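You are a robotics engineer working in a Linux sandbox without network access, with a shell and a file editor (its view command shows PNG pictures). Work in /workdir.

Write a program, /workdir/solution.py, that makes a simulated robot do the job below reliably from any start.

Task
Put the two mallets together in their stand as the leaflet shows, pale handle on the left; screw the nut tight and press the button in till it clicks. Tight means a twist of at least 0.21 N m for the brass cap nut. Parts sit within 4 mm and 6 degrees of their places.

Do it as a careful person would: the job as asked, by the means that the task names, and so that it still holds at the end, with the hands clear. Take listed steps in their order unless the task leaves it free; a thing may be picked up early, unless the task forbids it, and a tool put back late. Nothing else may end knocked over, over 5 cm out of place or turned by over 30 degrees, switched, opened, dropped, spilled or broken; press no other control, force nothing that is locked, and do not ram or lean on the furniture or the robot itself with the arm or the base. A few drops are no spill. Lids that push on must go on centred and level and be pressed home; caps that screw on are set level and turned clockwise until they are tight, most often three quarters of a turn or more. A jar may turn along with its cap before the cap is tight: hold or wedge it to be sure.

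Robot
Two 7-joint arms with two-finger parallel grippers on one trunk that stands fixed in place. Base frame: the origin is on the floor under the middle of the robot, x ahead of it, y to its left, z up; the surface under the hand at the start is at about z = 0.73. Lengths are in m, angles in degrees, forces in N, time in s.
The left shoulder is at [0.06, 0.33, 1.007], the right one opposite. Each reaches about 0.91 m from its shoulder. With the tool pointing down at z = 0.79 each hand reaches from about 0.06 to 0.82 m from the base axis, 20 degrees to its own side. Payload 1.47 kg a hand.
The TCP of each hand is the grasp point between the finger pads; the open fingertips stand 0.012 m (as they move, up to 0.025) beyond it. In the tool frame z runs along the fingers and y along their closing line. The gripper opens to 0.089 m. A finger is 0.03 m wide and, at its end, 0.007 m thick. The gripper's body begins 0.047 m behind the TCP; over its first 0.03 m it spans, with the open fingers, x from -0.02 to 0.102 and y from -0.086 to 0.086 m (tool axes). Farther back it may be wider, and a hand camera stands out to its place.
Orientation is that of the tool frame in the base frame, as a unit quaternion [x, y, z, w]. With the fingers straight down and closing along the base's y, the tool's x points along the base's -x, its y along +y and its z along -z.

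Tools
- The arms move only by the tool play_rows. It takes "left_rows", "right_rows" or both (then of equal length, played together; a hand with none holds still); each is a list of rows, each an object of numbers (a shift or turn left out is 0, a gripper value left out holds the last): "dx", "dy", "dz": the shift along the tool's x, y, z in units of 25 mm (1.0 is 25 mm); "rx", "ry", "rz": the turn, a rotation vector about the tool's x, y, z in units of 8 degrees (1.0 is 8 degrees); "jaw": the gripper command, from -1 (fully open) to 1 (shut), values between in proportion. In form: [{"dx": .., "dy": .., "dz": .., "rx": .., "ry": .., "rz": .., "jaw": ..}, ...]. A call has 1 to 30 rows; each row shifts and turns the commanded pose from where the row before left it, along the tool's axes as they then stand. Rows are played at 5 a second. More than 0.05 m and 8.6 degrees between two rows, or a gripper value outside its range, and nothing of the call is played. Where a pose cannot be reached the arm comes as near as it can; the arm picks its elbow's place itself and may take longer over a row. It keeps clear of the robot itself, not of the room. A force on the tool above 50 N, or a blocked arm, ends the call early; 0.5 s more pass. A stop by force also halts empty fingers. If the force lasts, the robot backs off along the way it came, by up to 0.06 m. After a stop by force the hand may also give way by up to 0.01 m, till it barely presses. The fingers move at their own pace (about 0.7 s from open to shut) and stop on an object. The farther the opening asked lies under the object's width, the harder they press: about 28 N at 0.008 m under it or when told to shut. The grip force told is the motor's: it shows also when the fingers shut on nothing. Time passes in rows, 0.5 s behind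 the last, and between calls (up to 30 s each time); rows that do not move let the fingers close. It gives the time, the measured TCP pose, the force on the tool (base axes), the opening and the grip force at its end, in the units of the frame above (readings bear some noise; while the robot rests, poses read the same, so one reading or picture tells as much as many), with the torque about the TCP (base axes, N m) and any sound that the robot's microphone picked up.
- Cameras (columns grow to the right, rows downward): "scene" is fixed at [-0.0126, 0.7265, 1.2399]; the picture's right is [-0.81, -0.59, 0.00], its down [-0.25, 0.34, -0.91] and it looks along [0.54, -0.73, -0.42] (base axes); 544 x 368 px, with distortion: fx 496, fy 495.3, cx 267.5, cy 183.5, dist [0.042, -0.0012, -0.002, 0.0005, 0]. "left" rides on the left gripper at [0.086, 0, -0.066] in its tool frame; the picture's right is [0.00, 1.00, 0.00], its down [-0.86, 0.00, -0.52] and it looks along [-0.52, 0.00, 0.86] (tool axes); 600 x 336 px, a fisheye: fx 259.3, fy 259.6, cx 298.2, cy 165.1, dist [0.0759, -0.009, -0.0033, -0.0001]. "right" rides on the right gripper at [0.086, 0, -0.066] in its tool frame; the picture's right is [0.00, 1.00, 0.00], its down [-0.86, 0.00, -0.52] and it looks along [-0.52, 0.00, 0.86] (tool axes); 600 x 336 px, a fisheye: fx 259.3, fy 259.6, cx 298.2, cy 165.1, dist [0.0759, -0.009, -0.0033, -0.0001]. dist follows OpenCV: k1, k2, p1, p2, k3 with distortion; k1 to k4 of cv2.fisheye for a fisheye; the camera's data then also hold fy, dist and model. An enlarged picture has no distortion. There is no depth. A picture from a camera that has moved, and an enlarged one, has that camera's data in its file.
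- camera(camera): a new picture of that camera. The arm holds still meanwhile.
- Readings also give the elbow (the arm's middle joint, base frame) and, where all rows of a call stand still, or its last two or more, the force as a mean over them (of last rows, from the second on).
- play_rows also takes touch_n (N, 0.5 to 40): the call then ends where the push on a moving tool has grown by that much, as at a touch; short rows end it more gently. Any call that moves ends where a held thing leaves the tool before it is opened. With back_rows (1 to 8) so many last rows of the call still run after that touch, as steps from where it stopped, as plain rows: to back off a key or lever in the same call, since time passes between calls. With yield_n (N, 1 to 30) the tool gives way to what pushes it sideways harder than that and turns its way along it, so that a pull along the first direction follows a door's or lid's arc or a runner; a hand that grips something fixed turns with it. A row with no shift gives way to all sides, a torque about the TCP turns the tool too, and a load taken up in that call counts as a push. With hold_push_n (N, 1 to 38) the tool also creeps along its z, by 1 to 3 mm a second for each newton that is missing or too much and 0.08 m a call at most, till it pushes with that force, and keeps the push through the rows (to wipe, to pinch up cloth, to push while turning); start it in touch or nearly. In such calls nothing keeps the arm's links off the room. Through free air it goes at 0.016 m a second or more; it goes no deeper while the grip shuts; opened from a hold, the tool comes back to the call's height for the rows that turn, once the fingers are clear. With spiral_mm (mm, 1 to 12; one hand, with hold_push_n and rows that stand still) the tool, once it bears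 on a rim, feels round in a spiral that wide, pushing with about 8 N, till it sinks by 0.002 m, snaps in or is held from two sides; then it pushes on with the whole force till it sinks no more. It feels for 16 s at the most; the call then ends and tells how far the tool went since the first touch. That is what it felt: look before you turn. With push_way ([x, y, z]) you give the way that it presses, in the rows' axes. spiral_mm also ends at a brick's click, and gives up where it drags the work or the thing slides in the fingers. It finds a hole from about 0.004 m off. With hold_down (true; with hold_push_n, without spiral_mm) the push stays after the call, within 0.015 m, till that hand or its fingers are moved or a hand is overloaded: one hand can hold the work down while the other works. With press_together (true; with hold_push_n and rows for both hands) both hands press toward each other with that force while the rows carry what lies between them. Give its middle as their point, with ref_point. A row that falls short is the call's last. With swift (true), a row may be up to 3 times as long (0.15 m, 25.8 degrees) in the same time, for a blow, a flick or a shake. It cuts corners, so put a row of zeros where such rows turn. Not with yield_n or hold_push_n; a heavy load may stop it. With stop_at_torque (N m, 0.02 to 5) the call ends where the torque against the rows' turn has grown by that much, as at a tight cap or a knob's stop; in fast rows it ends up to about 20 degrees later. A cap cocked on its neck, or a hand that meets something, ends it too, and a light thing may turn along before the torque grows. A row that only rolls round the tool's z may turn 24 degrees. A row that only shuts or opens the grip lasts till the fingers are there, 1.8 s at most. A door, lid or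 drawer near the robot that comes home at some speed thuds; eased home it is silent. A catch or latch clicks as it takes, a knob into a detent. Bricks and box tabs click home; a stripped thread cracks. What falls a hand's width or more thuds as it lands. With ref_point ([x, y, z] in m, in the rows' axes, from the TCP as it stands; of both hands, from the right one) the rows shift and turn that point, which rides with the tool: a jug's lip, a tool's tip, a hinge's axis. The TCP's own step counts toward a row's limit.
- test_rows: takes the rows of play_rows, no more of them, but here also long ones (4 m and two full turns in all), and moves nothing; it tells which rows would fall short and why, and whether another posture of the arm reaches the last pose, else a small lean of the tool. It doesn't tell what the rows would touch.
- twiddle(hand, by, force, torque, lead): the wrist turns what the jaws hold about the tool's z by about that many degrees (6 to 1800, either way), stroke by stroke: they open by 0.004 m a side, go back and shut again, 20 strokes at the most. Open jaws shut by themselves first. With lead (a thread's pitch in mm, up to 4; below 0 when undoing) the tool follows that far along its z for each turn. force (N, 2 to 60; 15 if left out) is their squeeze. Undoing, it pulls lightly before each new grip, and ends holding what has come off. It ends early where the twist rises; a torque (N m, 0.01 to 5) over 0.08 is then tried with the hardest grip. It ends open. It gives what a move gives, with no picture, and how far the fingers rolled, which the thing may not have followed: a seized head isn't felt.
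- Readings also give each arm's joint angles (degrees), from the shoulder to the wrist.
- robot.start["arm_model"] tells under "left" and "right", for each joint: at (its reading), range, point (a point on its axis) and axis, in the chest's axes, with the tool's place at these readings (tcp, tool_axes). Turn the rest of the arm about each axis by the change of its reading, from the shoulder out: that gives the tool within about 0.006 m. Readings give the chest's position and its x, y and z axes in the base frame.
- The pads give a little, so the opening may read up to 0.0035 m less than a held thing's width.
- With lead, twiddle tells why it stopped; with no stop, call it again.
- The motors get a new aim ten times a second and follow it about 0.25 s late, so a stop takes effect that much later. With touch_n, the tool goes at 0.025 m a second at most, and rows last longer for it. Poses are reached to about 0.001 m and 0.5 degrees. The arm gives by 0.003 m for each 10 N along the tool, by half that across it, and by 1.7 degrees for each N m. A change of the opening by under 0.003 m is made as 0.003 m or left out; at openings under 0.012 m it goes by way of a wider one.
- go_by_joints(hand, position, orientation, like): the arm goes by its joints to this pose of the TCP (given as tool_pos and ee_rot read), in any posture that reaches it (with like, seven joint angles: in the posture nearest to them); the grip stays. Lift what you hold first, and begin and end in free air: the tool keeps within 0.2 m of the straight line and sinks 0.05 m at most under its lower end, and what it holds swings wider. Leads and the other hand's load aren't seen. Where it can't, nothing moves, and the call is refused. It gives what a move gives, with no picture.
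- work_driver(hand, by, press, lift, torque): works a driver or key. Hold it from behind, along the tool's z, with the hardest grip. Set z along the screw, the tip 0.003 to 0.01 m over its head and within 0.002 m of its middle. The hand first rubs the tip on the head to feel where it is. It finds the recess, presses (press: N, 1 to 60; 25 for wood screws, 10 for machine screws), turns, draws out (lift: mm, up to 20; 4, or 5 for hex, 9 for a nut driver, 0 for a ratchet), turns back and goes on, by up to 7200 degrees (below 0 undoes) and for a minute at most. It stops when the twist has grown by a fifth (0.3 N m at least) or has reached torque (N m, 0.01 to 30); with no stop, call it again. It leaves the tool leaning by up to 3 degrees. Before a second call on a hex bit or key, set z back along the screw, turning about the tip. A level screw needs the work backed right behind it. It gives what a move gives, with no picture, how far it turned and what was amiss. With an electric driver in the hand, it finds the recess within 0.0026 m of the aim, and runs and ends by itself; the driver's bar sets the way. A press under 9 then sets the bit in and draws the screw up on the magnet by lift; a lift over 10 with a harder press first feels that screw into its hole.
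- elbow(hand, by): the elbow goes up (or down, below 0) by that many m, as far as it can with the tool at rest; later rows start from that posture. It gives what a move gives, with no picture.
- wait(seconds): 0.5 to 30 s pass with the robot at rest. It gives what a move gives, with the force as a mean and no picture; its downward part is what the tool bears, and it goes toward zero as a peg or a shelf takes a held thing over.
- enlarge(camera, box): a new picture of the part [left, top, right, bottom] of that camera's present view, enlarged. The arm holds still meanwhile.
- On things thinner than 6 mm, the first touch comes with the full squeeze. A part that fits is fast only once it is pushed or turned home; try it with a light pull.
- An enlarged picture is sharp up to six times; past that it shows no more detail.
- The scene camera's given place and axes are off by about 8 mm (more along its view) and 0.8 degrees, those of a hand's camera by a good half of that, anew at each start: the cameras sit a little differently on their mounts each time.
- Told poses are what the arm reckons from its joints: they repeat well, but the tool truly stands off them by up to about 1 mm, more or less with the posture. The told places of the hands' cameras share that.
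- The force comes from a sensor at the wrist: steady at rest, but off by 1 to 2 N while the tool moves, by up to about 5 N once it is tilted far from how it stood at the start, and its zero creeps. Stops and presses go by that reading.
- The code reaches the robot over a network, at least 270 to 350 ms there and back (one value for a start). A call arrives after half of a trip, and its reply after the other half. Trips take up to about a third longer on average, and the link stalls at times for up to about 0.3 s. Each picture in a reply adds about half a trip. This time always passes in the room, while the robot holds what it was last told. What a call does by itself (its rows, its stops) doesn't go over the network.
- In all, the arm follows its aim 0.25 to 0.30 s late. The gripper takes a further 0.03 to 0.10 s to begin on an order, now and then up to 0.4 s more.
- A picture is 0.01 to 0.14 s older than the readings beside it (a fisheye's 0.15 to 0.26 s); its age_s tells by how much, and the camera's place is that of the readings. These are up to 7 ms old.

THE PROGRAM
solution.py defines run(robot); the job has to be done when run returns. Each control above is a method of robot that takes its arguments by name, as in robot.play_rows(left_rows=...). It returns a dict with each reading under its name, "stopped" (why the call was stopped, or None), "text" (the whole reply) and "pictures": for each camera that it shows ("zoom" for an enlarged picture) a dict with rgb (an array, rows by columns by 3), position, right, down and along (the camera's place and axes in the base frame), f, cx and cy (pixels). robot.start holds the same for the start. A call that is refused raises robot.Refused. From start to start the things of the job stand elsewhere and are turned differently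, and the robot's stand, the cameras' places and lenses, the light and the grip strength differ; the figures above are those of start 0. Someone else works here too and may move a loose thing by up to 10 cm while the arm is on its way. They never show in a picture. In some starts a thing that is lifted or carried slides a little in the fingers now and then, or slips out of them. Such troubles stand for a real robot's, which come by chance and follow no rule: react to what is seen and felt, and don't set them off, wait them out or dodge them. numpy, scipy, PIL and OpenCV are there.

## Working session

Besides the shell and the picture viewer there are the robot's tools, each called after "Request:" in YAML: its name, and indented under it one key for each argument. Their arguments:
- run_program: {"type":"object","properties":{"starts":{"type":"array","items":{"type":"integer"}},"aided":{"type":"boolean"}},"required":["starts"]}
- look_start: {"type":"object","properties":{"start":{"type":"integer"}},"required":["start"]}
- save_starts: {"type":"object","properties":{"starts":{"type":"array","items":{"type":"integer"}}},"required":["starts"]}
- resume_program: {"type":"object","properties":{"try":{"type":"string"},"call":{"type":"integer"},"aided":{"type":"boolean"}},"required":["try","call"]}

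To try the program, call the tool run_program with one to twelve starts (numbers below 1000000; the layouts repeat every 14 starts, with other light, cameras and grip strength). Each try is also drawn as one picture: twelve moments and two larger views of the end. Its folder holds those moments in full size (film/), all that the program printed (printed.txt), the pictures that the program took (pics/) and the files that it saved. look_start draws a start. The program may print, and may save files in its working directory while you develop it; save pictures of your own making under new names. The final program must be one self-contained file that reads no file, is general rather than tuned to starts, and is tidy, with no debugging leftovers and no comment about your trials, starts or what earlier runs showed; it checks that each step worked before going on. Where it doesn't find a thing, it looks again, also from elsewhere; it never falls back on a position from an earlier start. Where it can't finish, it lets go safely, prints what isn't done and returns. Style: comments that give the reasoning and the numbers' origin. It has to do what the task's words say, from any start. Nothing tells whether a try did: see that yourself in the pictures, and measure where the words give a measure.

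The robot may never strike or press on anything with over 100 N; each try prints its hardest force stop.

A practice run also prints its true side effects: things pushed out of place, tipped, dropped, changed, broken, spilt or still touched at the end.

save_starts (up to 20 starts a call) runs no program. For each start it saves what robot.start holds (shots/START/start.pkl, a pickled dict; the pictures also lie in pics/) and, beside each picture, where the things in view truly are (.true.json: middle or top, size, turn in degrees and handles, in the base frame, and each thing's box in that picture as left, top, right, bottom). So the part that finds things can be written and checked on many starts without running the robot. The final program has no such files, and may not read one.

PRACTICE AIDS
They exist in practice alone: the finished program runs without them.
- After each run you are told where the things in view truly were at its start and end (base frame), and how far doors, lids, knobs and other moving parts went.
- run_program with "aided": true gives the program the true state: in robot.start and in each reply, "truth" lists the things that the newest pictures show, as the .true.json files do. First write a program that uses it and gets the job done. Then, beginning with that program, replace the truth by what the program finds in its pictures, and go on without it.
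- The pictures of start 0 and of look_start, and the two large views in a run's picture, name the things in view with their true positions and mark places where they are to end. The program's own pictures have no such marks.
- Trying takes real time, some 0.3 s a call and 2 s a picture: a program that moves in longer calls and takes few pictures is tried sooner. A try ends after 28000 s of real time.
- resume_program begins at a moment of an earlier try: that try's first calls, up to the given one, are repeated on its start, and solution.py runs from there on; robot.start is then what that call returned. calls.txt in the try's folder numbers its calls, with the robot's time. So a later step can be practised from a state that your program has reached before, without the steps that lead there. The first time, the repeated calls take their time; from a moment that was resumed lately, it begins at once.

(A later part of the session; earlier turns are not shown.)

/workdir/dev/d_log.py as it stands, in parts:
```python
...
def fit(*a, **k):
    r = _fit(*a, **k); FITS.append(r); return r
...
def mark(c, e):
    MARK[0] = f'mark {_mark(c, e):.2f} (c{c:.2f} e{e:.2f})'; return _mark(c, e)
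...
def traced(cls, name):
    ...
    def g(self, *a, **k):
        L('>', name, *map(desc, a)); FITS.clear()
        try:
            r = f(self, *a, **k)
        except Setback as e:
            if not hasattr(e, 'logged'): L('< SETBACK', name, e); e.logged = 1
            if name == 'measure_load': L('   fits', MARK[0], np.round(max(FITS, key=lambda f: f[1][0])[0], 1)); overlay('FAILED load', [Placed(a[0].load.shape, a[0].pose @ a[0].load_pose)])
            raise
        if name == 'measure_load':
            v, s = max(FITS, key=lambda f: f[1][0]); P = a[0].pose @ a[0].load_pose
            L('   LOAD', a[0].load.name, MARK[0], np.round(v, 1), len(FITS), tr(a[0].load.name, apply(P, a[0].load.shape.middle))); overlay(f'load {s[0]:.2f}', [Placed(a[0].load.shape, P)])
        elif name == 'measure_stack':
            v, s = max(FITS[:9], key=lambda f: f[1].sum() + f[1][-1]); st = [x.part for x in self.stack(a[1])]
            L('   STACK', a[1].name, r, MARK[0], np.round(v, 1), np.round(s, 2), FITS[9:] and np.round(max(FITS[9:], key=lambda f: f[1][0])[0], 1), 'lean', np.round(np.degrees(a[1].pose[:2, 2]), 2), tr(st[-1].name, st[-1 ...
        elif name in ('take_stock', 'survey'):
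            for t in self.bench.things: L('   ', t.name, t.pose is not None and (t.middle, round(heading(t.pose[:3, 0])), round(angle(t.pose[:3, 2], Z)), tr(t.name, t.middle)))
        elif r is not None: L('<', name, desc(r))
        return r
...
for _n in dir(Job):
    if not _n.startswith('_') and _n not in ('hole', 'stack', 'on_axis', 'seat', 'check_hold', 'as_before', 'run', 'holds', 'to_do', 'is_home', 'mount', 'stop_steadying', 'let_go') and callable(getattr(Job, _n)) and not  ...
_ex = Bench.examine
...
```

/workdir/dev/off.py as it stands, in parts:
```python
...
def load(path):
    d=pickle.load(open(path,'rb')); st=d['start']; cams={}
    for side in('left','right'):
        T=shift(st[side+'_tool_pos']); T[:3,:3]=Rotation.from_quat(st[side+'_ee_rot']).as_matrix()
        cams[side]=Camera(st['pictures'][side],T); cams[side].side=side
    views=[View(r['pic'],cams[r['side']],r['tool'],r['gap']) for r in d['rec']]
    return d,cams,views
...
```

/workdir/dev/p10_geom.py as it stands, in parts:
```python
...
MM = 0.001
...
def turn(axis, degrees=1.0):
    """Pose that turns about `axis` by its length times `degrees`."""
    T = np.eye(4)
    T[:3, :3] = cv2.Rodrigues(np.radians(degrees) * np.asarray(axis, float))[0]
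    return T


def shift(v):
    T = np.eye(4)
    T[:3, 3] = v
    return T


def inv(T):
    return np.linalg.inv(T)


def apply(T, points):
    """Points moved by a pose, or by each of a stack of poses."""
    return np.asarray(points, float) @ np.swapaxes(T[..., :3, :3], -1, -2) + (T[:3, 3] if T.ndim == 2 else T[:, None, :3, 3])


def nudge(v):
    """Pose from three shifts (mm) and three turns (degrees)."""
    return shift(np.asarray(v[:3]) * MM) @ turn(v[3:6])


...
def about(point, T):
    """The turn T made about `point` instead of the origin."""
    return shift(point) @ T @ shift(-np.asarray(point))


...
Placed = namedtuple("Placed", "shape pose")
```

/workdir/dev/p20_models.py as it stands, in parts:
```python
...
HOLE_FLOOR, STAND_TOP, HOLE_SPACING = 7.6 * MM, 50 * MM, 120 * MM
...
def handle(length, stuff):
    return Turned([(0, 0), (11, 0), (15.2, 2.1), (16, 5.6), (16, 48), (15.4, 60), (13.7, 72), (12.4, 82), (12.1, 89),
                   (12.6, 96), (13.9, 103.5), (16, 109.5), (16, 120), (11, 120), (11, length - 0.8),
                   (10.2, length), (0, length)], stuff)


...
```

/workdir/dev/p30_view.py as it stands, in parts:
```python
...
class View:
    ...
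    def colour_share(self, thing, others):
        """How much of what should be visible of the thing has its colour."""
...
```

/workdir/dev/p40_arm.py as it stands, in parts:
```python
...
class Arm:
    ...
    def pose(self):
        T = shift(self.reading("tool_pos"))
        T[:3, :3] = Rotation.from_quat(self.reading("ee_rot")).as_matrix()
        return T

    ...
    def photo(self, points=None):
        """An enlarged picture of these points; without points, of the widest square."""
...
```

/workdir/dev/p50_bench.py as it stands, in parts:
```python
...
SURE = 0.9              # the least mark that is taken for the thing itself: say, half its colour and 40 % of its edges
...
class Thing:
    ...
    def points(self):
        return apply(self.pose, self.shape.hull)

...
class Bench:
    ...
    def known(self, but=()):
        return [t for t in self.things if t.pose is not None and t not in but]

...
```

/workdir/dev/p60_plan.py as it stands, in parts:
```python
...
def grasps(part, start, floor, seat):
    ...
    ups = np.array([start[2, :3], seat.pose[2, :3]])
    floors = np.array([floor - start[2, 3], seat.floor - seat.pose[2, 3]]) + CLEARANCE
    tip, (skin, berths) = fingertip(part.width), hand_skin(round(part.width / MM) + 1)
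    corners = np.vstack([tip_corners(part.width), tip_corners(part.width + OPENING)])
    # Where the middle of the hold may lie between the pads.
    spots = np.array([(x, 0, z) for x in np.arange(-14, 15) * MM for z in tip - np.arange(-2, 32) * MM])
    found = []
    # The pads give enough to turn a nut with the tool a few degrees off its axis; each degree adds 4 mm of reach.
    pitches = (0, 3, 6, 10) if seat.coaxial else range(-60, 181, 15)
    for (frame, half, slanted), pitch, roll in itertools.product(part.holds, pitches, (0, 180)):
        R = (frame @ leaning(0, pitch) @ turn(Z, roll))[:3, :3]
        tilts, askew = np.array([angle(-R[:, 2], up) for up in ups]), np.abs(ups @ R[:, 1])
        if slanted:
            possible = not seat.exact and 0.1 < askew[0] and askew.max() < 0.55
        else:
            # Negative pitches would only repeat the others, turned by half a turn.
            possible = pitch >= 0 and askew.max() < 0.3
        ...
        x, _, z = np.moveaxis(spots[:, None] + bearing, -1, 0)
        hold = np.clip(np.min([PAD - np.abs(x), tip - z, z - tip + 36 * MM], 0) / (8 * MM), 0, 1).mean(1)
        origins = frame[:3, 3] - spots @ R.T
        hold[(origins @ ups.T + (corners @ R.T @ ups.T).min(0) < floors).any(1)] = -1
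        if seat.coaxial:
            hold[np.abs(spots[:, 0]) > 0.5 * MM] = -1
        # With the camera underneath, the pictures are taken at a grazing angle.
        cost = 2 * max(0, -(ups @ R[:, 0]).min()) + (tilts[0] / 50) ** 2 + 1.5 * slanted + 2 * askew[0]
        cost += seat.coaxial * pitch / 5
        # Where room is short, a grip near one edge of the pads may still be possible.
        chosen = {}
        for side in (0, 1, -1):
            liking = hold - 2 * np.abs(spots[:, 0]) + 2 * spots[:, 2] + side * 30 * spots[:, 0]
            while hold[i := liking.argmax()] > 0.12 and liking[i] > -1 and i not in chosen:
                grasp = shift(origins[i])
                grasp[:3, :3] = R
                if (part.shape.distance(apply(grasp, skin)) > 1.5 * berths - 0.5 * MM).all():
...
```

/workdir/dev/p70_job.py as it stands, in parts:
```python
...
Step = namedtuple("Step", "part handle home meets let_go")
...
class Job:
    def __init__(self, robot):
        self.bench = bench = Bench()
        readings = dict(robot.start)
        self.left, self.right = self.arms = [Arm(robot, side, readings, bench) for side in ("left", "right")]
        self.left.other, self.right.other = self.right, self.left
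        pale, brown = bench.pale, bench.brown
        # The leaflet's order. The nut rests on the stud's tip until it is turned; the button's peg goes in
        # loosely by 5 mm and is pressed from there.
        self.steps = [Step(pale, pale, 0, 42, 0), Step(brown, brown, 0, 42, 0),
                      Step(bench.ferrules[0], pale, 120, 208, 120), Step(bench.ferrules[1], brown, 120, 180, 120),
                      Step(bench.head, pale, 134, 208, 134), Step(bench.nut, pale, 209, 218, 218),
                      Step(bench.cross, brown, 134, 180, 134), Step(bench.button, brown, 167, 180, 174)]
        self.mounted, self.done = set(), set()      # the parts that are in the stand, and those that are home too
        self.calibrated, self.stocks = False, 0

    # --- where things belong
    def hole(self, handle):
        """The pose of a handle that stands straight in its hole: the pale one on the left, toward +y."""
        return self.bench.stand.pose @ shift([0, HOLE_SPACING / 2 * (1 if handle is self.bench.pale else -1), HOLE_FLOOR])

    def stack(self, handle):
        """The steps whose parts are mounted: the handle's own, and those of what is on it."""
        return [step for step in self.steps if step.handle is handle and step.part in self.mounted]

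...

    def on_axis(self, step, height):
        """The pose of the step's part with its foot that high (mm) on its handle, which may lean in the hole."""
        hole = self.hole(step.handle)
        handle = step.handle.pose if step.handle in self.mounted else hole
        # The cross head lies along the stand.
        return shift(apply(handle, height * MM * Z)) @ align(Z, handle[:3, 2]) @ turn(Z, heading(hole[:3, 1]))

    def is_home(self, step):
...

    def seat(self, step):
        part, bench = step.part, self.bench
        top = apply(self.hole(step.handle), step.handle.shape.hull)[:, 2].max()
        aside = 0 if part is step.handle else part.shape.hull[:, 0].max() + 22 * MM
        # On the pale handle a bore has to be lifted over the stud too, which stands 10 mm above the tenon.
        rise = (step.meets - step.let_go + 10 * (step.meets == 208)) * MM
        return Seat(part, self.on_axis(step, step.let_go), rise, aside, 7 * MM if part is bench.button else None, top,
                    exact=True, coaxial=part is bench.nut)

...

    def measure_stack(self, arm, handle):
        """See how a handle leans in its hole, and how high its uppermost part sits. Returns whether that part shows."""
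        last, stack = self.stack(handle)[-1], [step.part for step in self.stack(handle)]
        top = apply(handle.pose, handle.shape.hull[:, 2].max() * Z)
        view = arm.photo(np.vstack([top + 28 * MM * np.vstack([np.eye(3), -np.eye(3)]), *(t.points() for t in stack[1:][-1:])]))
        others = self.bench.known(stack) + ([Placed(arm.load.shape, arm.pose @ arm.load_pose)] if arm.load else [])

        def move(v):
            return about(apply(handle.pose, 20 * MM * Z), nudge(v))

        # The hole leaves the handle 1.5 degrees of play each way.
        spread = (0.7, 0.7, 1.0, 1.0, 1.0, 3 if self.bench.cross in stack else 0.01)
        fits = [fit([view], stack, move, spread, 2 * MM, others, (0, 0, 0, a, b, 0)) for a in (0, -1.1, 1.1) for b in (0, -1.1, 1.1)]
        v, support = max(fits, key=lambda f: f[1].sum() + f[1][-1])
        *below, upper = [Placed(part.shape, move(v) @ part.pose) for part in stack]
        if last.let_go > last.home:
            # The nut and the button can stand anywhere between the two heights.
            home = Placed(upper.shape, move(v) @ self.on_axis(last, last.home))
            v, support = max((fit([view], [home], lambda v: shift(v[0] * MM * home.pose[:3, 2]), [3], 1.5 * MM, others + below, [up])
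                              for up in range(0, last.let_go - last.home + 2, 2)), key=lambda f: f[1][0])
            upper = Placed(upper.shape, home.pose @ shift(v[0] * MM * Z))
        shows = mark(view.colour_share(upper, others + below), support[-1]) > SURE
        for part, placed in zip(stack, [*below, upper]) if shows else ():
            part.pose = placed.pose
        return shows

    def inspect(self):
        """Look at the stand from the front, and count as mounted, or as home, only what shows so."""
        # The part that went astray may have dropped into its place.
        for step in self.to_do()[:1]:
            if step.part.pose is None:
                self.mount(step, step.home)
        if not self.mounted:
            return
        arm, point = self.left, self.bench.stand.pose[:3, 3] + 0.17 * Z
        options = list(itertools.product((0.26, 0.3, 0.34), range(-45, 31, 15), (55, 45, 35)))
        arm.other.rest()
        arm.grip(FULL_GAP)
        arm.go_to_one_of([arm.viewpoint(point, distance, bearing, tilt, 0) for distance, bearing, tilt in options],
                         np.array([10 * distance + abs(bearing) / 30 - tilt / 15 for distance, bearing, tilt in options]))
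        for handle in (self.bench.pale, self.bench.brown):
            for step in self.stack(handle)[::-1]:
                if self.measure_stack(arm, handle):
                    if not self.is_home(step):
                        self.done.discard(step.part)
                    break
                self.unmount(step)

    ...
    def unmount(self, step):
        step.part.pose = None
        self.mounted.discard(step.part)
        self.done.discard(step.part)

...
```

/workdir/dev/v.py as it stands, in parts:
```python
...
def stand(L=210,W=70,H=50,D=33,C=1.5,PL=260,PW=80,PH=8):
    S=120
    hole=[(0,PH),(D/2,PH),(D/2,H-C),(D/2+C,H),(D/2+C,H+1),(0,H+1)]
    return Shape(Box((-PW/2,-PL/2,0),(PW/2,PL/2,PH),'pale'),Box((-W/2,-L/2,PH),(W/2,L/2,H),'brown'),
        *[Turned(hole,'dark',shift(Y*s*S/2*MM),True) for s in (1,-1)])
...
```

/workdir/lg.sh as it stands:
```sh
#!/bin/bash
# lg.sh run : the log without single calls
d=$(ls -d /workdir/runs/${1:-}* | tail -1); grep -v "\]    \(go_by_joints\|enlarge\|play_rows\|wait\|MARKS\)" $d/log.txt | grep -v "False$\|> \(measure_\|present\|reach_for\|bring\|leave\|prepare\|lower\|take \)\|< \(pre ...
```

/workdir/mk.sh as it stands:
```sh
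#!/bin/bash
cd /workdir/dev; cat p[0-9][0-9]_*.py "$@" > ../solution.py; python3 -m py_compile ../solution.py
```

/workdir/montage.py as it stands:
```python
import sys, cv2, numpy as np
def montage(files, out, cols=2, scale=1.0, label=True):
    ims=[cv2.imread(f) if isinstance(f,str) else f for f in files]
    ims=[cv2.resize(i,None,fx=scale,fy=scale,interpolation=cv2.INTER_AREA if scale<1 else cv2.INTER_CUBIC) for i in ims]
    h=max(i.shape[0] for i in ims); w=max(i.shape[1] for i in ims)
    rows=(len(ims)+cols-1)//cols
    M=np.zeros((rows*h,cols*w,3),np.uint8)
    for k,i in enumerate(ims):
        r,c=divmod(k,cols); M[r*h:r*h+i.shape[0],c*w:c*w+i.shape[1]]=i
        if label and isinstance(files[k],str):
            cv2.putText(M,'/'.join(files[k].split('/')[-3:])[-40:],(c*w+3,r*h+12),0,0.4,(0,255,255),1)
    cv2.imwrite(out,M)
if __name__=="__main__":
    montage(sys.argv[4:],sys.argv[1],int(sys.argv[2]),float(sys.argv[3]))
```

Request:
run_program:
  starts: [0]
  aided: true

```text
start 0: the program ran to its end; ended at 1327 s after 520 calls; force stops 0; side effects: none; picture: runs/019_start0/film.png
truly, at the start (base frame, m): pale studded handle middle [0.548, 0.295, 0.758], turned -116.0 degrees; brass ferrule middle [0.52, -0.163, 0.757], turned -85.0 degrees; dark tapered head middle [0.509, -0.011, 0.767], turned -11.0 degrees; brown bored handle middle [0.562, 0.366, 0.758], turned -116.0 degrees; brass ferrule middle [0.525, -0.213, 0.757], turned -85.0 degrees; pale cross head middle [0.691, -0.347, 0.753], turned -173.0 degrees; brass cap nut middle [0.529, -0.26, 0.758], turned -85.0 degrees; dark wooden button middle [0.452, -0.213, 0.742], turned 68.0 degrees; fittings block middle [0.527, -0.235, 0.74], turned -85.0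 degrees; handle cradle middle [0.528, 0.344, 0.741], turned -116.0 degrees; mallet leaflet middle [0.792, -0.021, 0.863], turned -96.0 degrees
truly, at the end (base frame, m): pale studded handle middle [0.625, 0.13, 0.847], turned 160.0 degrees; brass ferrule middle [0.625, 0.13, 0.865], turned 72.0 degrees; dark tapered head middle [0.625, 0.129, 0.909], turned -149.0 degrees; brown bored handle middle [0.624, 0.01, 0.828], turned -45.0 degrees; brass ferrule middle [0.625, 0.01, 0.865], turned -99.0 degrees; pale cross head middle [0.691, -0.347, 0.753], turned -173.0 degrees; brass cap nut middle [0.625, 0.13, 0.955], turned -95.0 degrees; dark wooden button middle [0.452, -0.213, 0.742], turned 68.0 degrees; handle cradle middle [0.528, 0.344, 0.741], turned -116.0 degrees; pale segment middle [0.475, -0.519, 0.741], turned -80.0 degrees; fittings block middle [0.527, -0.235, 0.74], turned -85.0 degrees; pale segment middle [0.547, -0.519, 0.741], turned -82.0 degrees; pale segment middle [0.475, -0.597, 0.741], turned -106.0 degrees; red segment middle [0.547, -0.597, 0.741], turned -115.0 degrees
Setback: the nut did not get tight: the grip shut on nothing.
Setback: the cap nut stands too high.
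Setback: the cap nut stands too high.
Setback: the cap nut stands too high.
Setback: the cap nut stands too high.
Setback: the cap nut stands too high.
Setback: the cap nut stands too high.
Setback: the cap nut stands too high.
Not done: cap nut, cross head, button.
calls 520 time 1327.0 cpu 171
```

```bash
/workdir/lg.sh 019 | tail -n +14 | head -110
```

```text
[38 72s] < prepare plan(2.20 right tilt 15 at [-6. -0. 28.8])
[38 72s] < prepare plan(1.70 right tilt 0 at [ 0. -0. 34.7])
[38 72s] > do pale handle
[38 72s] < prepare plan(1.57 left tilt 0 at [-148. -0. 17.4])
[41 98s] EXAMINE pale handle mark 1.54 (c0.77 e0.78) moved [ 0.7 -1.3 -0. ] err [ 0.6 -1. -0.7] tilt 90
[49 113s] LOAD pale handle mark 1.20 (c0.64 e0.56) [-1.6 -0.1 -0. 0. 0.3 0.4] 55 err [ 0.1 -0.4 -1. ] tilt 0
[56 124s] < lower 0.0359
[60 134s] STACK pale handle True mark 1.29 (c0.75 e0.56) [ 1.4 -1. -0.4 -0.4 -0.2 0. ] [0.56] [] lean [-0.13 0.42] err [ 0.3 -0.4 -0.8] tilt 0
[60 134s] > do brown handle
[60 134s] < prepare plan(1.58 left tilt 0 at [-148. -0. 17.4])
[64 141s] EXAMINE brown handle mark 1.54 (c0.75 e0.79) moved [ 0.4 -1. -0.1] err [ 0.6 -0.7 -0.7] tilt 90
[72 159s] LOAD brown handle mark 1.29 (c0.70 e0.59) [-2.6 0.3 0.2 -0. 0.1 0.3] 55 err [-0.1 -1.3 -1.8] tilt 0
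[79 172s] < lower -0.0015
[82 174s] STACK brown handle True mark 1.26 (c0.70 e0.56) [ 0.8 -1. -0.2 0.3 -0.3 0. ] [0.56] [] lean [-0.21 -0.27] err [ 0.8 -1.4 -0.6] tilt 0
[82 174s] > do first ferrule
[82 174s] < prepare plan(3.77 right tilt 45 at [-16.9 -0. 26.9])
[88 194s] EXAMINE first ferrule mark 1.56 (c0.68 e0.90) moved [-0.3 -0. 0.2] err [-0.9 -0.1 0.1] tilt 0
[98 210s] LOAD first ferrule mark 1.56 (c0.68 e0.90) [ 0. -0.6 -0.7 -0. 0.9 -0. ] 1 err [-1.8 1.4 -0.2] tilt 0
[99 210s] STACK pale handle True mark 1.41 (c0.81 e0.61) [-1.9 2.1 0.6 0.1 -0. 0. ] [0.61] [] lean [-0.15 0.29] err [-1.7 1.4 -0.2] tilt 0
[106 224s] < lower 0.0006
[109 227s] STACK pale handle True mark 1.54 (c0.79 e0.74) [ 0.1 0.4 -0.3 0.2 0. 0. ] [0.68 0.74] [] lean [-0.12 0.11] err [-1.6 0.6 -0.5] tilt 0
[109 227s] > do second ferrule
[109 227s] < prepare plan(2.23 right tilt 0 at [ 0. -0. 28.])
[112 235s] EXAMINE second ferrule mark 1.43 (c0.63 e0.81) moved [-0.5 1. 0.1] err [-1.3 1. 0. ] tilt 0
[120 248s] LOAD second ferrule mark 1.55 (c0.72 e0.84) [ 0.2 -0.8 -0.6 0.2 -0.2 0. ] 1 err [-0.9 1.2 -0.1] tilt 0
[121 248s] STACK brown handle True mark 1.19 (c0.59 e0.60) [-2. 2.1 0.5 -0.3 0.2 0. ] [0.6] [] lean [-0.01 0.01] err [-0.9 1. -0.1] tilt 0
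[125 257s] < lower 0.0007
[128 260s] STACK brown handle True mark 1.29 (c0.52 e0.80) [ 1.1 -0.2 -0. -0.1 -0.4 0. ] [0.51 0.8 ] [] lean [-0.36 0.1 ] err [-1.5 1. -0.1] tilt 0
[128 260s] > do dark head
[128 260s] < prepare plan(0.26 left tilt 0 at [-0. 0. 54.1])
[134 275s] EXAMINE dark head mark 1.16 (c0.50 e0.67) moved [ 2.4 -1.2 0. ] err [ 1.3 -0.6 0.3] tilt 0
[142 289s] LOAD dark head mark 1.15 (c0.47 e0.70) [-0.8 0.4 0.5 -1. 0.1 0. ] 1 err [ 0.6 -1. -0.6] tilt 1
[143 289s] STACK pale handle True mark 1.15 (c0.46 e0.72) [ 1. -1.6 -0.3 0.3 0.2 0. ] [0.59 0.72] [] lean [ 0.08 -0.17] err [-0.2 -1.5 -0.8] tilt 0
[149 301s] < lower 0.0002
[152 304s] STACK pale handle True mark 1.12 (c0.48 e0.65) [ 0.9 -1. 1.2 -0.2 -0.1 0. ] [0.48 0. 0.65] [] lean [-0.05 0.07] err [ 0.4 -1. 0.6] tilt 0
[152 304s] > do cap nut
[152 304s] < prepare plan(5.05 left tilt 10 at [-1. -0. 30.5])
[152 304s] > screw_nut cap nut plan(5.05 left tilt 10 at [-1. -0. 30.5])
[156 311s] EXAMINE cap nut mark 1.41 (c0.87 e0.57) moved [ 0.6 -0.8 0.1] err [ 0.7 -0.4 0.7] tilt 0
[166 327s] LOAD cap nut mark 1.50 (c0.76 e0.74) [ 0. -0.1 0.6 -0. -1.9 -0. ] 1 err [-0.6 -0.4 -0.8] tilt 0
[166 327s] > steady right pale handle
[177 348s] LOAD cap nut mark 1.42 (c0.71 e0.71) [-1.2 0.3 0.9 -0. 0.1 -0. ] 28 err [-1.1 -0.7 -0.8] tilt 2
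[178 348s] STACK pale handle True mark 1.40 (c0.69 e0.71) [ 0.1 -2.1 -0.1 0.1 0.4 -0. ] [0.52 0. 0.71] [] lean [ 0.37 -0.07] err [-0.4 -1.5 -0.5] tilt 1
[181 356s] < lower -0.0030
[182 374s] twiddle left {'by': 360, 'force': 15, 'torque': 0.3, 'lead': (1.25)} [0.622 0.1337 0.9941] F [-0.1, 0.8, 1.0] M [-0.05, 0.01, -0.01] gap 0.0 22.7 the grip shut on nothing 84.0
[182 374s] < SETBACK screw_nut the nut did not get tight: the grip shut on nothing
[182 374s] > attempt
[182 374s] > free_hands
[182 374s] > withdraw left
[184 377s] > withdraw right
[186 380s] > inspect
[195 397s] STACK pale handle True mark 1.27 (c0.65 e0.62) [ 2.1 1.2 -2.3 0. -1.5 0. ] [0.23 0. 0.31 0.61] [9.] lean [-1.17 -0.12] err [-1.5 -2.6 0.5] tilt 0
[196 397s] STACK brown handle True mark 1.39 (c0.65 e0.75) [ 0.2 -2.6 -1.1 0.1 0.2 -0. ] [0.65 0.75] [] lean [-0.16 0.01] err [-0.9 -1.8 -1.2] tilt 0
[196 397s] > take_stock
[211 425s] fittings block (([ 0.5268, -0.2347, 0.74 ]), 96, 0, ' err [-0.2 0.3 -0. ] tilt 0')
[211 425s] pale handle (([0.6259, 0.1277, 0.845 ]), 90, 1, ' err [ 0.9 -2.3 -2. ] tilt 0')
[211 425s] brown handle (([0.6242, 0.0082, 0.8268]), 90, 0, ' err [ 0.2 -1.8 -1.2] tilt 0')
[211 425s] first ferrule (([0.6255, 0.1276, 0.863 ]), 90, 1, ' err [ 0.5 -1.4 -2. ] tilt 0')
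[211 425s] second ferrule (([0.6241, 0.0082, 0.8638]), 90, 0, ' err [-0.9 -1.8 -1.2] tilt 0')
[211 425s] dark head (([0.6246, 0.1276, 0.9072]), 90, 1, ' err [-0.4 -1.4 -1.8] tilt 0')
[211 425s] cap nut (([0.6235, 0.1274, 0.9625]), 90, 1, ' err [-1.5 -2.6 0.5] tilt 0')
[211 425s] cross head (([ 0.6909, -0.3459, 0.753 ]), 7, 0, ' err [-0.1 1.1 0. ] tilt 0')
[211 425s] button (([ 0.4509, -0.2139, 0.7425]), 0, 0, ' err [-1.1 -0.9 0.5] tilt 0')
[211 425s] > do cap nut
[211 425s] < prepare plan(1.92 left tilt 1 at [ 0. -0. 27.6])
[211 425s] > screw_nut cap nut plan(1.92 left tilt 1 at [ 0. -0. 27.6])
[215 439s] EXAMINE cap nut mark 1.50 (c0.90 e0.62) moved [0.9 1.3 0.1] err [-0.6 -1.2 0.6] tilt 0
[221 450s] > steady right pale handle
[229 477s] twiddle left {'by': -120, 'force': 15, 'torque': 0.3, 'lead': (-1.25)} [0.6254 0.1269 0.9826] F [-0.1, -0.2, 0.4] M [0.03, -0.02, 0.01] gap 0.0456 0.1 -120.0
[230 506s] twiddle left {'by': 480, 'force': 15, 'torque': 0.3, 'lead': (1.25)} [0.6251 0.1281 0.9818] F [0.0, 0.0, 0.1] M [0.0, 0.0, 0.01] gap 0.0444 0.1 480.0
[232 571s] twiddle left {'by': 900, 'force': 15, 'torque': 0.3, 'lead': (1.25)} [0.6244 0.129 0.9725] F [0.1, 0.1, 0.0] M [-0.02, 0.01, 0.01] gap 0.0444 0.1 900.0
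[234 632s] twiddle left {'by': 900, 'force': 15, 'torque': 0.3, 'lead': (1.25)} [0.626 0.1298 0.9725] F [0.0, 0.0, 0.2] M [0.01, 0.0, 0.01] gap 0.0437 0.1 the twist at the wrist rose to the torque ask
[238 637s] STACK pale handle True mark 1.45 (c0.72 e0.72) [-5.5 1.1 -6.7 0. 1.8 -0. ] [0.38 0. 0.28 0.72] [9.] lean [ 0.6 -0.13] err [-0.7 -0.5 0.8] tilt 0
[238 637s] < SETBACK do the cap nut stands too high
[238 637s] > attempt
[238 637s] > free_hands
[238 637s] > withdraw left
[238 637s] > withdraw right
[238 637s] > inspect
[247 657s] STACK pale handle True mark 1.37 (c0.63 e0.74) [ 1.5 1.3 -0.6 0.6 -1. -0. ] [0.05 0. 0.26 0.74] [9.] lean [-0.35 -0.7 ] err [-2.6 -1.2 0.2] tilt 0
[248 657s] STACK brown handle True mark 1.40 (c0.65 e0.75) [ 0.3 1.1 -0.9 0. -0. -0. ] [0.66 0.75] [] lean [-0.18 -0.01] err [-0.7 -0.8 -2.1] tilt 0
[248 657s] > take_stock
[262 681s] fittings block (([ 0.5269, -0.235 , 0.74 ]), 96, 0, ' err [-0.1 0. -0. ] tilt 0')
[262 681s] pale handle (([0.6231, 0.1292, 0.8377]), 90, 1, ' err [-1.9 0.2 -9.3] tilt 0')
[262 681s] brown handle (([0.6245, 0.0092, 0.8259]), 90, 0, ' err [ 0.5 -0.8 -2.1] tilt 0')
[262 681s] first ferrule (([0.623 , 0.129 , 0.8557]), 90, 1, ' err [-2. -0. -9.3] tilt 0')
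[262 681s] second ferrule (([0.6243, 0.0092, 0.8629]), 90, 0, ' err [-0.7 -0.8 -2.1] tilt 0')
[262 681s] dark head (([0.6227, 0.1284, 0.8999]), 90, 1, ' err [-2.3 -0.6 -9.1] tilt 0')
[262 681s] cap nut (([0.6224, 0.1278, 0.9552]), 90, 1, ' err [-2.6 -1.2 0.2] tilt 0')
[262 681s] cross head (([ 0.6911, -0.3458, 0.7531]), 8, 0, ' err [0.1 1.2 0.1] tilt 0')
[262 681s] button (([ 0.4512, -0.214 , 0.7425]), 0, 0, ' err [-0.8 -1. 0.5] tilt 0')
[262 681s] > do cap nut
[262 681s] < prepare plan(1.88 left tilt 1 at [ 0. -0. 27.6])
[262 681s] > screw_nut cap nut plan(1.88 left tilt 1 at [ 0. -0. 27.6])
[266 696s] EXAMINE cap nut mark 1.47 (c0.81 e0.67) moved [2.4 0.8 0.2] err [-0.2 -0.5 0.3] tilt 0
[272 706s] > steady right pale handle
[281 736s] twiddle left {'by': -120, 'force': 15, 'torque': 0.3, 'lead': (-1.25)} [0.6238 0.1281 0.975 ] F [-0.2, -0.3, 0.2] M [0.06, -0.01, 0.02] gap 0.0456 0.1 the twist at the wrist rose to the tor
[282 748s] twiddle left {'by': 480, 'force': 15, 'torque': 0.3, 'lead': (1.25)} [0.6242 0.128 0.9753] F [-0.5, -0.2, 0.3] M [0.03, -0.06, 0.01] gap 0.0444 0.0 the twist at the wrist rose to the torque
[286 752s] STACK pale handle True mark 1.34 (c0.66 e0.68) [-1.3 -3.2 0.2 -1. 1.1 -0. ] [0.35 0. 0.31 0.7 ] [9.] lean [0.79 0.29] err [ 0.2 -0.8 0.4] tilt 0
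[286 752s] < SETBACK do the cap nut stands too high
[286 752s] > attempt
[286 752s] > free_hands
[286 752s] > withdraw left
[286 752s] > withdraw right
[286 752s] > inspect
[295 772s] STACK pale handle True mark 1.39 (c0.65 e0.74) [ 1.1 3. -0.1 1. -1. 0. ] [0.05 0. 0.27 0.74] [9.] lean [-0.22 -0.69] err [-2.4 -1.3 0.2] tilt 0
[296 772s] STACK brown handle True mark 1.39 (c0.65 e0.75) [ 0.3 0.3 -0.3 0. -0. -0. ] [0.66 0.75] [] lean [-0.21 -0.03] err [-0.4 -0.6 -2.4] tilt 0
[296 772s] > take_stock
[310 798s] fittings block (([ 0.5267, -0.2346, 0.74 ]), 96, 0, ' err [-0.3 0.4 0. ] tilt 0')
[310 798s] pale handle (([0.6231, 0.1291, 0.8377]), 90, 1, ' err [-1.9 0.1 -9.3] tilt 0')
```

```bash
cd /workdir/dev; cat > sub.py <<'EOF'
def sub(f, a, b, n=1):
    s=open(f).read(); assert s.count(a)>=1, (f,a); open(f,'w').write(s.replace(a,b) if n==0 else s.replace(a,b,n))
def between(f, a, b, new):
    s=open(f).read(); i=s.index(a); j=s.index(b,i); open(f,'w').write(s[:i]+new+s[j:])
EOF
python3 - <<'EOF'
from sub import *
f='p70_job.py'
sub(f,'''        self.calibrated, self.stocks = False, 0
''','''        self.leans = {pale: np.eye(4), brown: np.eye(4)}    # how each handle has moved from standing straight
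        self.calibrated, self.stocks = False, 0
''')
between(f,'    def hole(self, handle):','    def stack(self','''    def straight(self, handle, height=0):
        """The pose of a part with its foot that high (mm) on a handle that stands straight in its hole.

        The pale handle's hole is the left one, toward +y; the cross head lies along the stand."""
        side = 1 if handle is self.bench.pale else -1
        return self.bench.stand.pose @ shift([0, side * HOLE_SPACING / 2, HOLE_FLOOR + height * MM]) @ turn(Z, 90)

''')
between(f,'    def on_axis(self','    def seat(self','''    def on_axis(self, step, height):
        return self.leans[step.handle] @ self.straight(step.handle, height)

    def is_home(self, step):
        return abs((inv(self.on_axis(step, step.home)) @ step.part.pose)[2, 3]) < 2.5 * MM

''')
sub(f,'apply(self.hole(step.handle), step.handle.shape.hull)','apply(self.straight(step.handle), step.handle.shape.hull)')
between(f,'    def measure_stack(self','    def inspect(self','''    def measure_stack(self, arm, handle):
        """See how a handle leans in its hole, and how high its uppermost part sits. Returns whether that part shows."""
        steps = self.stack(handle)
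        last, tip = steps[-1], apply(handle.pose, handle.shape.hull[:, 2].max() * Z)
        view = arm.photo(np.vstack([tip + 28 * MM * np.vstack([np.eye(3), -np.eye(3)]), *(s.part.points() for s in steps[1:][-1:])]))
        # The nut and the button can stand anywhere between two heights, so they say nothing about the handle.
        firm = [s for s in steps if s.let_go == s.home]
        others = self.bench.known([s.part for s in firm]) + ([Placed(arm.load.shape, arm.pose @ arm.load_pose)] if arm.load else [])
        straight = [Placed(s.part.shape, self.straight(handle, s.home)) for s in firm]

        def lean(v):
            return about(self.straight(handle, 20)[:3, 3], nudge(v))

        # The hole leaves the handle 1.5 degrees of play each way. The shifts take up the camera's own error,
        # which the load shares; more than 4 mm of it is a mismatch.
        spread = (0.7, 0.7, 0.5, 1.0, 1.0, 3 if self.bench.cross in self.mounted and handle is self.bench.brown else 0.01)
        fits = [fit([view], straight, lean, spread, 2 * MM, others, (0, 0, 0, a, b, 0)) for a in (0, -1.1, 1.1) for b in (0, -1.1, 1.1)]
        v, support = max(fits, key=lambda f: f[1].sum() + f[1][-1] - np.maximum(np.abs(f[0][:3]) - 4, 0).sum())
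        placed, up = [Placed(t.shape, lean(v) @ t.pose) for t in straight], 0
        if last not in firm:
            others = [t for t in others if t is not last.part]
            home = Placed(last.part.shape, lean(v) @ self.straight(handle, last.home))
            (up,), support = max((fit([view], [home], lambda u: shift(u[0] * MM * home.pose[:3, 2]), [3], 1.5 * MM, others + placed, [u])
                                  for u in range(0, last.let_go - last.home + 2, 2)), key=lambda f: f[1][0])
            placed.append(Placed(home.shape, home.pose @ shift(up * MM * Z)))
        if mark(view.colour_share(placed[-1], others + placed[:-1]), support[-1]) < SURE:
            return False
        self.leans[handle] = lean(v)
        for step, t in zip(steps, placed):
            step.part.pose = t.pose
        return True

''')
sub(f,'''        step.part.pose = None
        self.mounted.discard''','''        step.part.pose, self.leans[step.handle] = None, np.eye(4)
        self.mounted.discard''')
sub(f,"placed, up = [Placed(t.shape, lean(v) @ t.pose) for t in straight], 0","placed = [Placed(t.shape, lean(v) @ t.pose) for t in straight]")
sub(f,"Step(bench.nut, pale, 209, 218, 218)","Step(bench.nut, pale, 209, 216, 216)")
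sub(f,"The nut rests on the stud's tip until it is turned;","The nut rests 2 mm deep on the stud until it is turned;")
sub('p60_plan.py',"cost += seat.coaxial * pitch / 5","cost += seat.coaxial * pitch / 2")
sub('p60_plan.py',"(0, 3, 6, 10) if seat.coaxial","(0, 2, 4, 6) if seat.coaxial")
sub('d_log.py',"('hole', 'stack',","('straight', 'stack',")
sub('d_log.py',"v, s = max(FITS[:9], key=lambda f: f[1].sum() + f[1][-1])","v, s = max(FITS[:9], key=lambda f: f[1].sum() + f[1][-1] - np.maximum(np.abs(f[0][:3]) - 4, 0).sum())")
EOF
cd /workdir/runs/019*; grep "^\[1\(7[5-9]\|8[0-6]\) " log.txt | grep "play_rows\|twiddle" | sed 's/  */ /g; s/ cpu[0-9]*//' | cut -c1-200;  python3 /workdir/montage.py /tmp/m.png 4 0.6 ov0134.png ov0142.png ov0143.png ov0152.png ov0177.png ov0178.png ov0195.png ov0196.png
```

```text
[175 346s] play_rows right {'right_rows': 1} [0.6164 0.1254 0.8287] F [0.8, 1.3, 1.9] M [-0.07, 0.39, 0.19] gap 0.0283 27.8 
[179 353s] play_rows left {'left_rows': 3} [0.6244 0.1297 0.9987] F [0.1, 0.4, -0.2] M [-0.05, 0.01, 0.0] gap 0.0295 27.8 
[180 354s] play_rows left {'left_rows': 1} [0.6244 0.1297 0.9922] F [0.1, 0.2, -0.4] M [-0.02, 0.01, 0.0] gap 0.0295 28.0 
[181 356s] play_rows left {'left_rows': 3, 'touch_n': 4} [0.6247 0.1294 0.9852] F [-0.1, 0.7, 0.4] M [-0.06, -0.03, 0.0] gap 0.0295 27.8 stopped in row 3 (left hand): the force on the tool changed by 
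[182 374s] twiddle left {'by': 360, 'force': 15, 'torque': 0.3, 'lead': np.float64(1.25)} [0.622 0.1337 0.9941] F [-0.1, 0.8, 1.0] M [-0.05, 0.01, -0.01] gap 0.0 22.7 the grip shut on nothing 84.0
[183 376s] play_rows left {'left_rows': 1} [0.622 0.1338 0.9941] F [-0.1, 0.4, 0.5] M [-0.04, -0.01, 0.0] gap 0.0281 0.0 
[184 377s] play_rows left {'left_rows': 2} [0.6218 0.1337 1.0149] F [0.0, 0.5, 0.2] M [-0.07, 0.0, -0.01] gap 0.0281 0.1 
[185 379s] play_rows right {'right_rows': 1} [0.6167 0.1255 0.8277] F [1.8, -0.5, 2.0] M [-0.14, 0.35, 0.16] gap 0.0504 0.1 
[186 380s] play_rows right {'right_rows': 4} [0.5655 0.0951 0.8426] F [1.4, -0.4, 2.0] M [-0.14, 0.35, 0.12] gap 0.0504 0.1 
```

View /tmp/m.png

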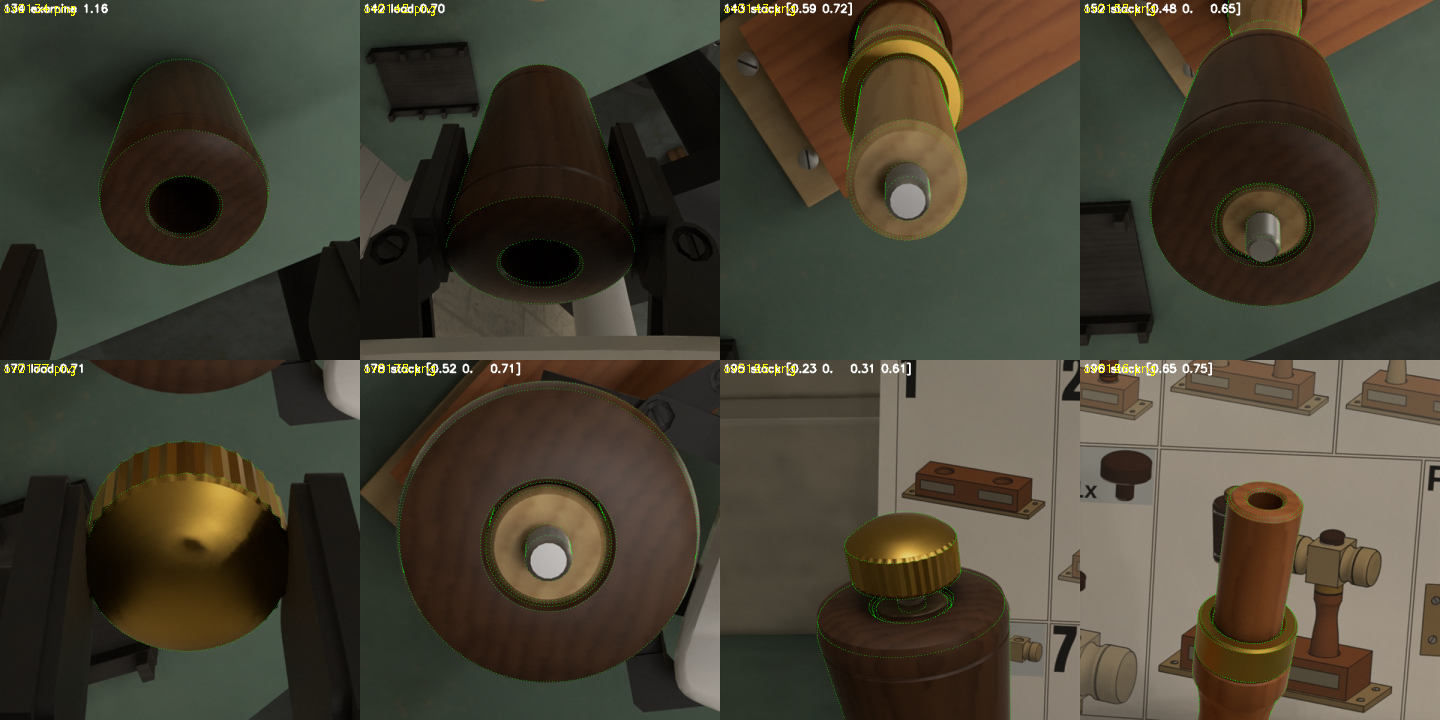

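```bash
cd /workdir/dev; python3 - <<'EOF'
from sub import *
f='p70_job.py'
sub(f,"Step(bench.nut, pale, 209, 216, 216)","Step(bench.nut, pale, 209, 218, 216)")
between(f,"        last, tip = steps[-1], apply(handle.pose","        others = self.bench.known([s.part for s in firm])",'''        # The nut and the button can stand anywhere between two heights, so they say nothing about the handle.
        last, firm = steps[-1], [s for s in steps if s.let_go == s.home]
        tip = apply(handle.pose, handle.shape.hull[:, 2].max() * Z) + 28 * MM * np.vstack([np.eye(3), -np.eye(3)])
        view = arm.photo(np.vstack([tip, *(s.part.points() for s in (firm[-1], last) if s.part is not handle)]))
''')
EOF
/workdir/mk.sh d_log.py
```

```text
(no output)
```

Request:
run_program:
  starts: [0,12]
  aided: true

```text
start 0: the program ran to its end; ended at 870 s after 366 calls; force stops 0; side effects: none; picture: runs/020_start0/film.png
truly, at the start (base frame, m): pale studded handle middle [0.548, 0.295, 0.758], turned -116.0 degrees; brass ferrule middle [0.52, -0.163, 0.757], turned -85.0 degrees; dark tapered head middle [0.509, -0.011, 0.767], turned -11.0 degrees; brown bored handle middle [0.562, 0.366, 0.758], turned -116.0 degrees; brass ferrule middle [0.525, -0.213, 0.757], turned -85.0 degrees; pale cross head middle [0.691, -0.347, 0.753], turned -173.0 degrees; brass cap nut middle [0.529, -0.26, 0.758], turned -85.0 degrees; dark wooden button middle [0.452, -0.213, 0.742], turned 68.0 degrees; fittings block middle [0.527, -0.235, 0.74], turned -85.0 degrees; handle cradle middle [0.528, 0.344, 0.741], turned -116.0 degrees; mallet leaflet middle [0.792, -0.021, 0.863], turned -96.0 degrees
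truly, at the end (base frame, m): pale studded handle middle [0.625, 0.13, 0.847], turned 164.0 degrees; brass ferrule middle [0.625, 0.13, 0.865], turned -100.0 degrees; dark tapered head middle [0.624, 0.13, 0.909], turned -6.0 degrees; brown bored handle middle [0.625, 0.01, 0.828], turned -45.0 degrees; brass ferrule middle [0.625, 0.01, 0.865], turned -99.0 degrees; pale cross head middle [0.691, -0.347, 0.753], turned -173.0 degrees; brass cap nut middle [0.549, 0.04, 0.738], turned -105.0 degrees; dark wooden button middle [0.452, -0.213, 0.742], turned 68.0 degrees; handle cradle middle [0.528, 0.344, 0.741], turned -116.0 degrees; pale segment middle [0.475, -0.519, 0.741], turned -80.0 degrees; fittings block middle [0.527, -0.235, 0.74], turned -85.0 degrees; pale segment middle [0.547, -0.519, 0.741], turned -82.0 degrees; pale segment middle [0.475, -0.597, 0.741], turned -106.0 degrees; red segment middle [0.547, -0.597, 0.741], turned -115.0 degrees
Setback: the dark head is not where it was seen.
Setback: the right arm was stopped in row 4 (right hand): the held thing left the tool; the commanded pose is now the measured one.
Setback: the right arm was stopped in row 3 (right hand): the held thing left the tool; the commanded pose is now the measured one.
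Setback: the left arm was stopped: stopped (left hand): the held thing left the tool; the commanded pose is now the measured one.
Setback: no arm can bring the cap nut to its place.
Setback: no arm can bring the cap nut to its place.
Setback: no arm can bring the cap nut to its place.
Setback: no arm can bring the cap nut to its place.
Setback: no arm can bring the cap nut to its place.
Not done: cap nut, cross head, button.
calls 366 time 869.8 cpu 275

start 12: the program ran to its end; ended at 1365 s after 537 calls; force stops 0; side effects: none; picture: runs/020_start12/film.png
truly, at the start (base frame, m): pale studded handle middle [0.711, 0.357, 0.758], turned -83.0 degrees; brass ferrule middle [0.584, -0.061, 0.757], turned -96.0 degrees; dark tapered head middle [0.54, 0.102, 0.767], turned -89.0 degrees; brown bored handle middle [0.684, 0.424, 0.758], turned -83.0 degrees; brass ferrule middle [0.579, -0.111, 0.757], turned -96.0 degrees; pale cross head middle [0.837, -0.152, 0.753], turned -37.0 degrees; brass cap nut middle [0.575, -0.158, 0.758], turned -96.0 degrees; dark wooden button middle [0.81, -0.017, 0.742], turned -1.0 degrees; fittings block middle [0.577, -0.133, 0.74], turned -96.0 degrees; handle cradle middle [0.668, 0.387, 0.741], turned -83.0 degrees
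truly, at the end (base frame, m): pale studded handle middle [0.725, 0.23, 0.847], turned -165.0 degrees; brass ferrule middle [0.725, 0.23, 0.865], turned 170.0 degrees; dark tapered head middle [0.725, 0.23, 0.909], turned 159.0 degrees; brown bored handle middle [0.725, 0.11, 0.828], turned -105.0 degrees; brass ferrule middle [0.725, 0.109, 0.865], turned -20.0 degrees; pale cross head middle [0.6, 0.081, 0.753], turned 39.0 degrees; brass cap nut middle [0.725, 0.23, 0.955], turned -158.0 degrees; dark wooden button middle [0.81, -0.017, 0.742], turned -1.0 degrees; pale segment middle [0.575, -0.419, 0.741], turned -80.0 degrees; pale segment middle [0.575, -0.497, 0.741], turned -106.0 degrees; pale segment middle [0.647, -0.419, 0.741], turned -82.0 degrees; dark segment middle [0.575, -0.575, 0.741], turned -91.0 degrees; fittings block middle [0.577, -0.133, 0.74], turned -96.0 degrees; handle cradle middle [0.668, 0.387, 0.741], turned -83.0 degrees; red segment middle [0.647, -0.497, 0.741], turned -115.0 degrees
Setback: the brown handle does not show as it should.
Setback: the brown handle does not show as it should.
Setback: the brown handle does not show as it should.
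Setback: the right arm was stopped: stopped (right hand): the held thing left the tool; the commanded pose is now the measured one.
Setback: the right arm refused a call: it found no way there; nothing moved.
Setback: the brown handle does not show as it should.
Setback: the brown handle does not show as it should.
Setback: the right arm was stopped: stopped (right hand): the held thing left the tool; the commanded pose is now the measured one.
Not done: cross head, button.
calls 536 time 1365.1 cpu 302
```

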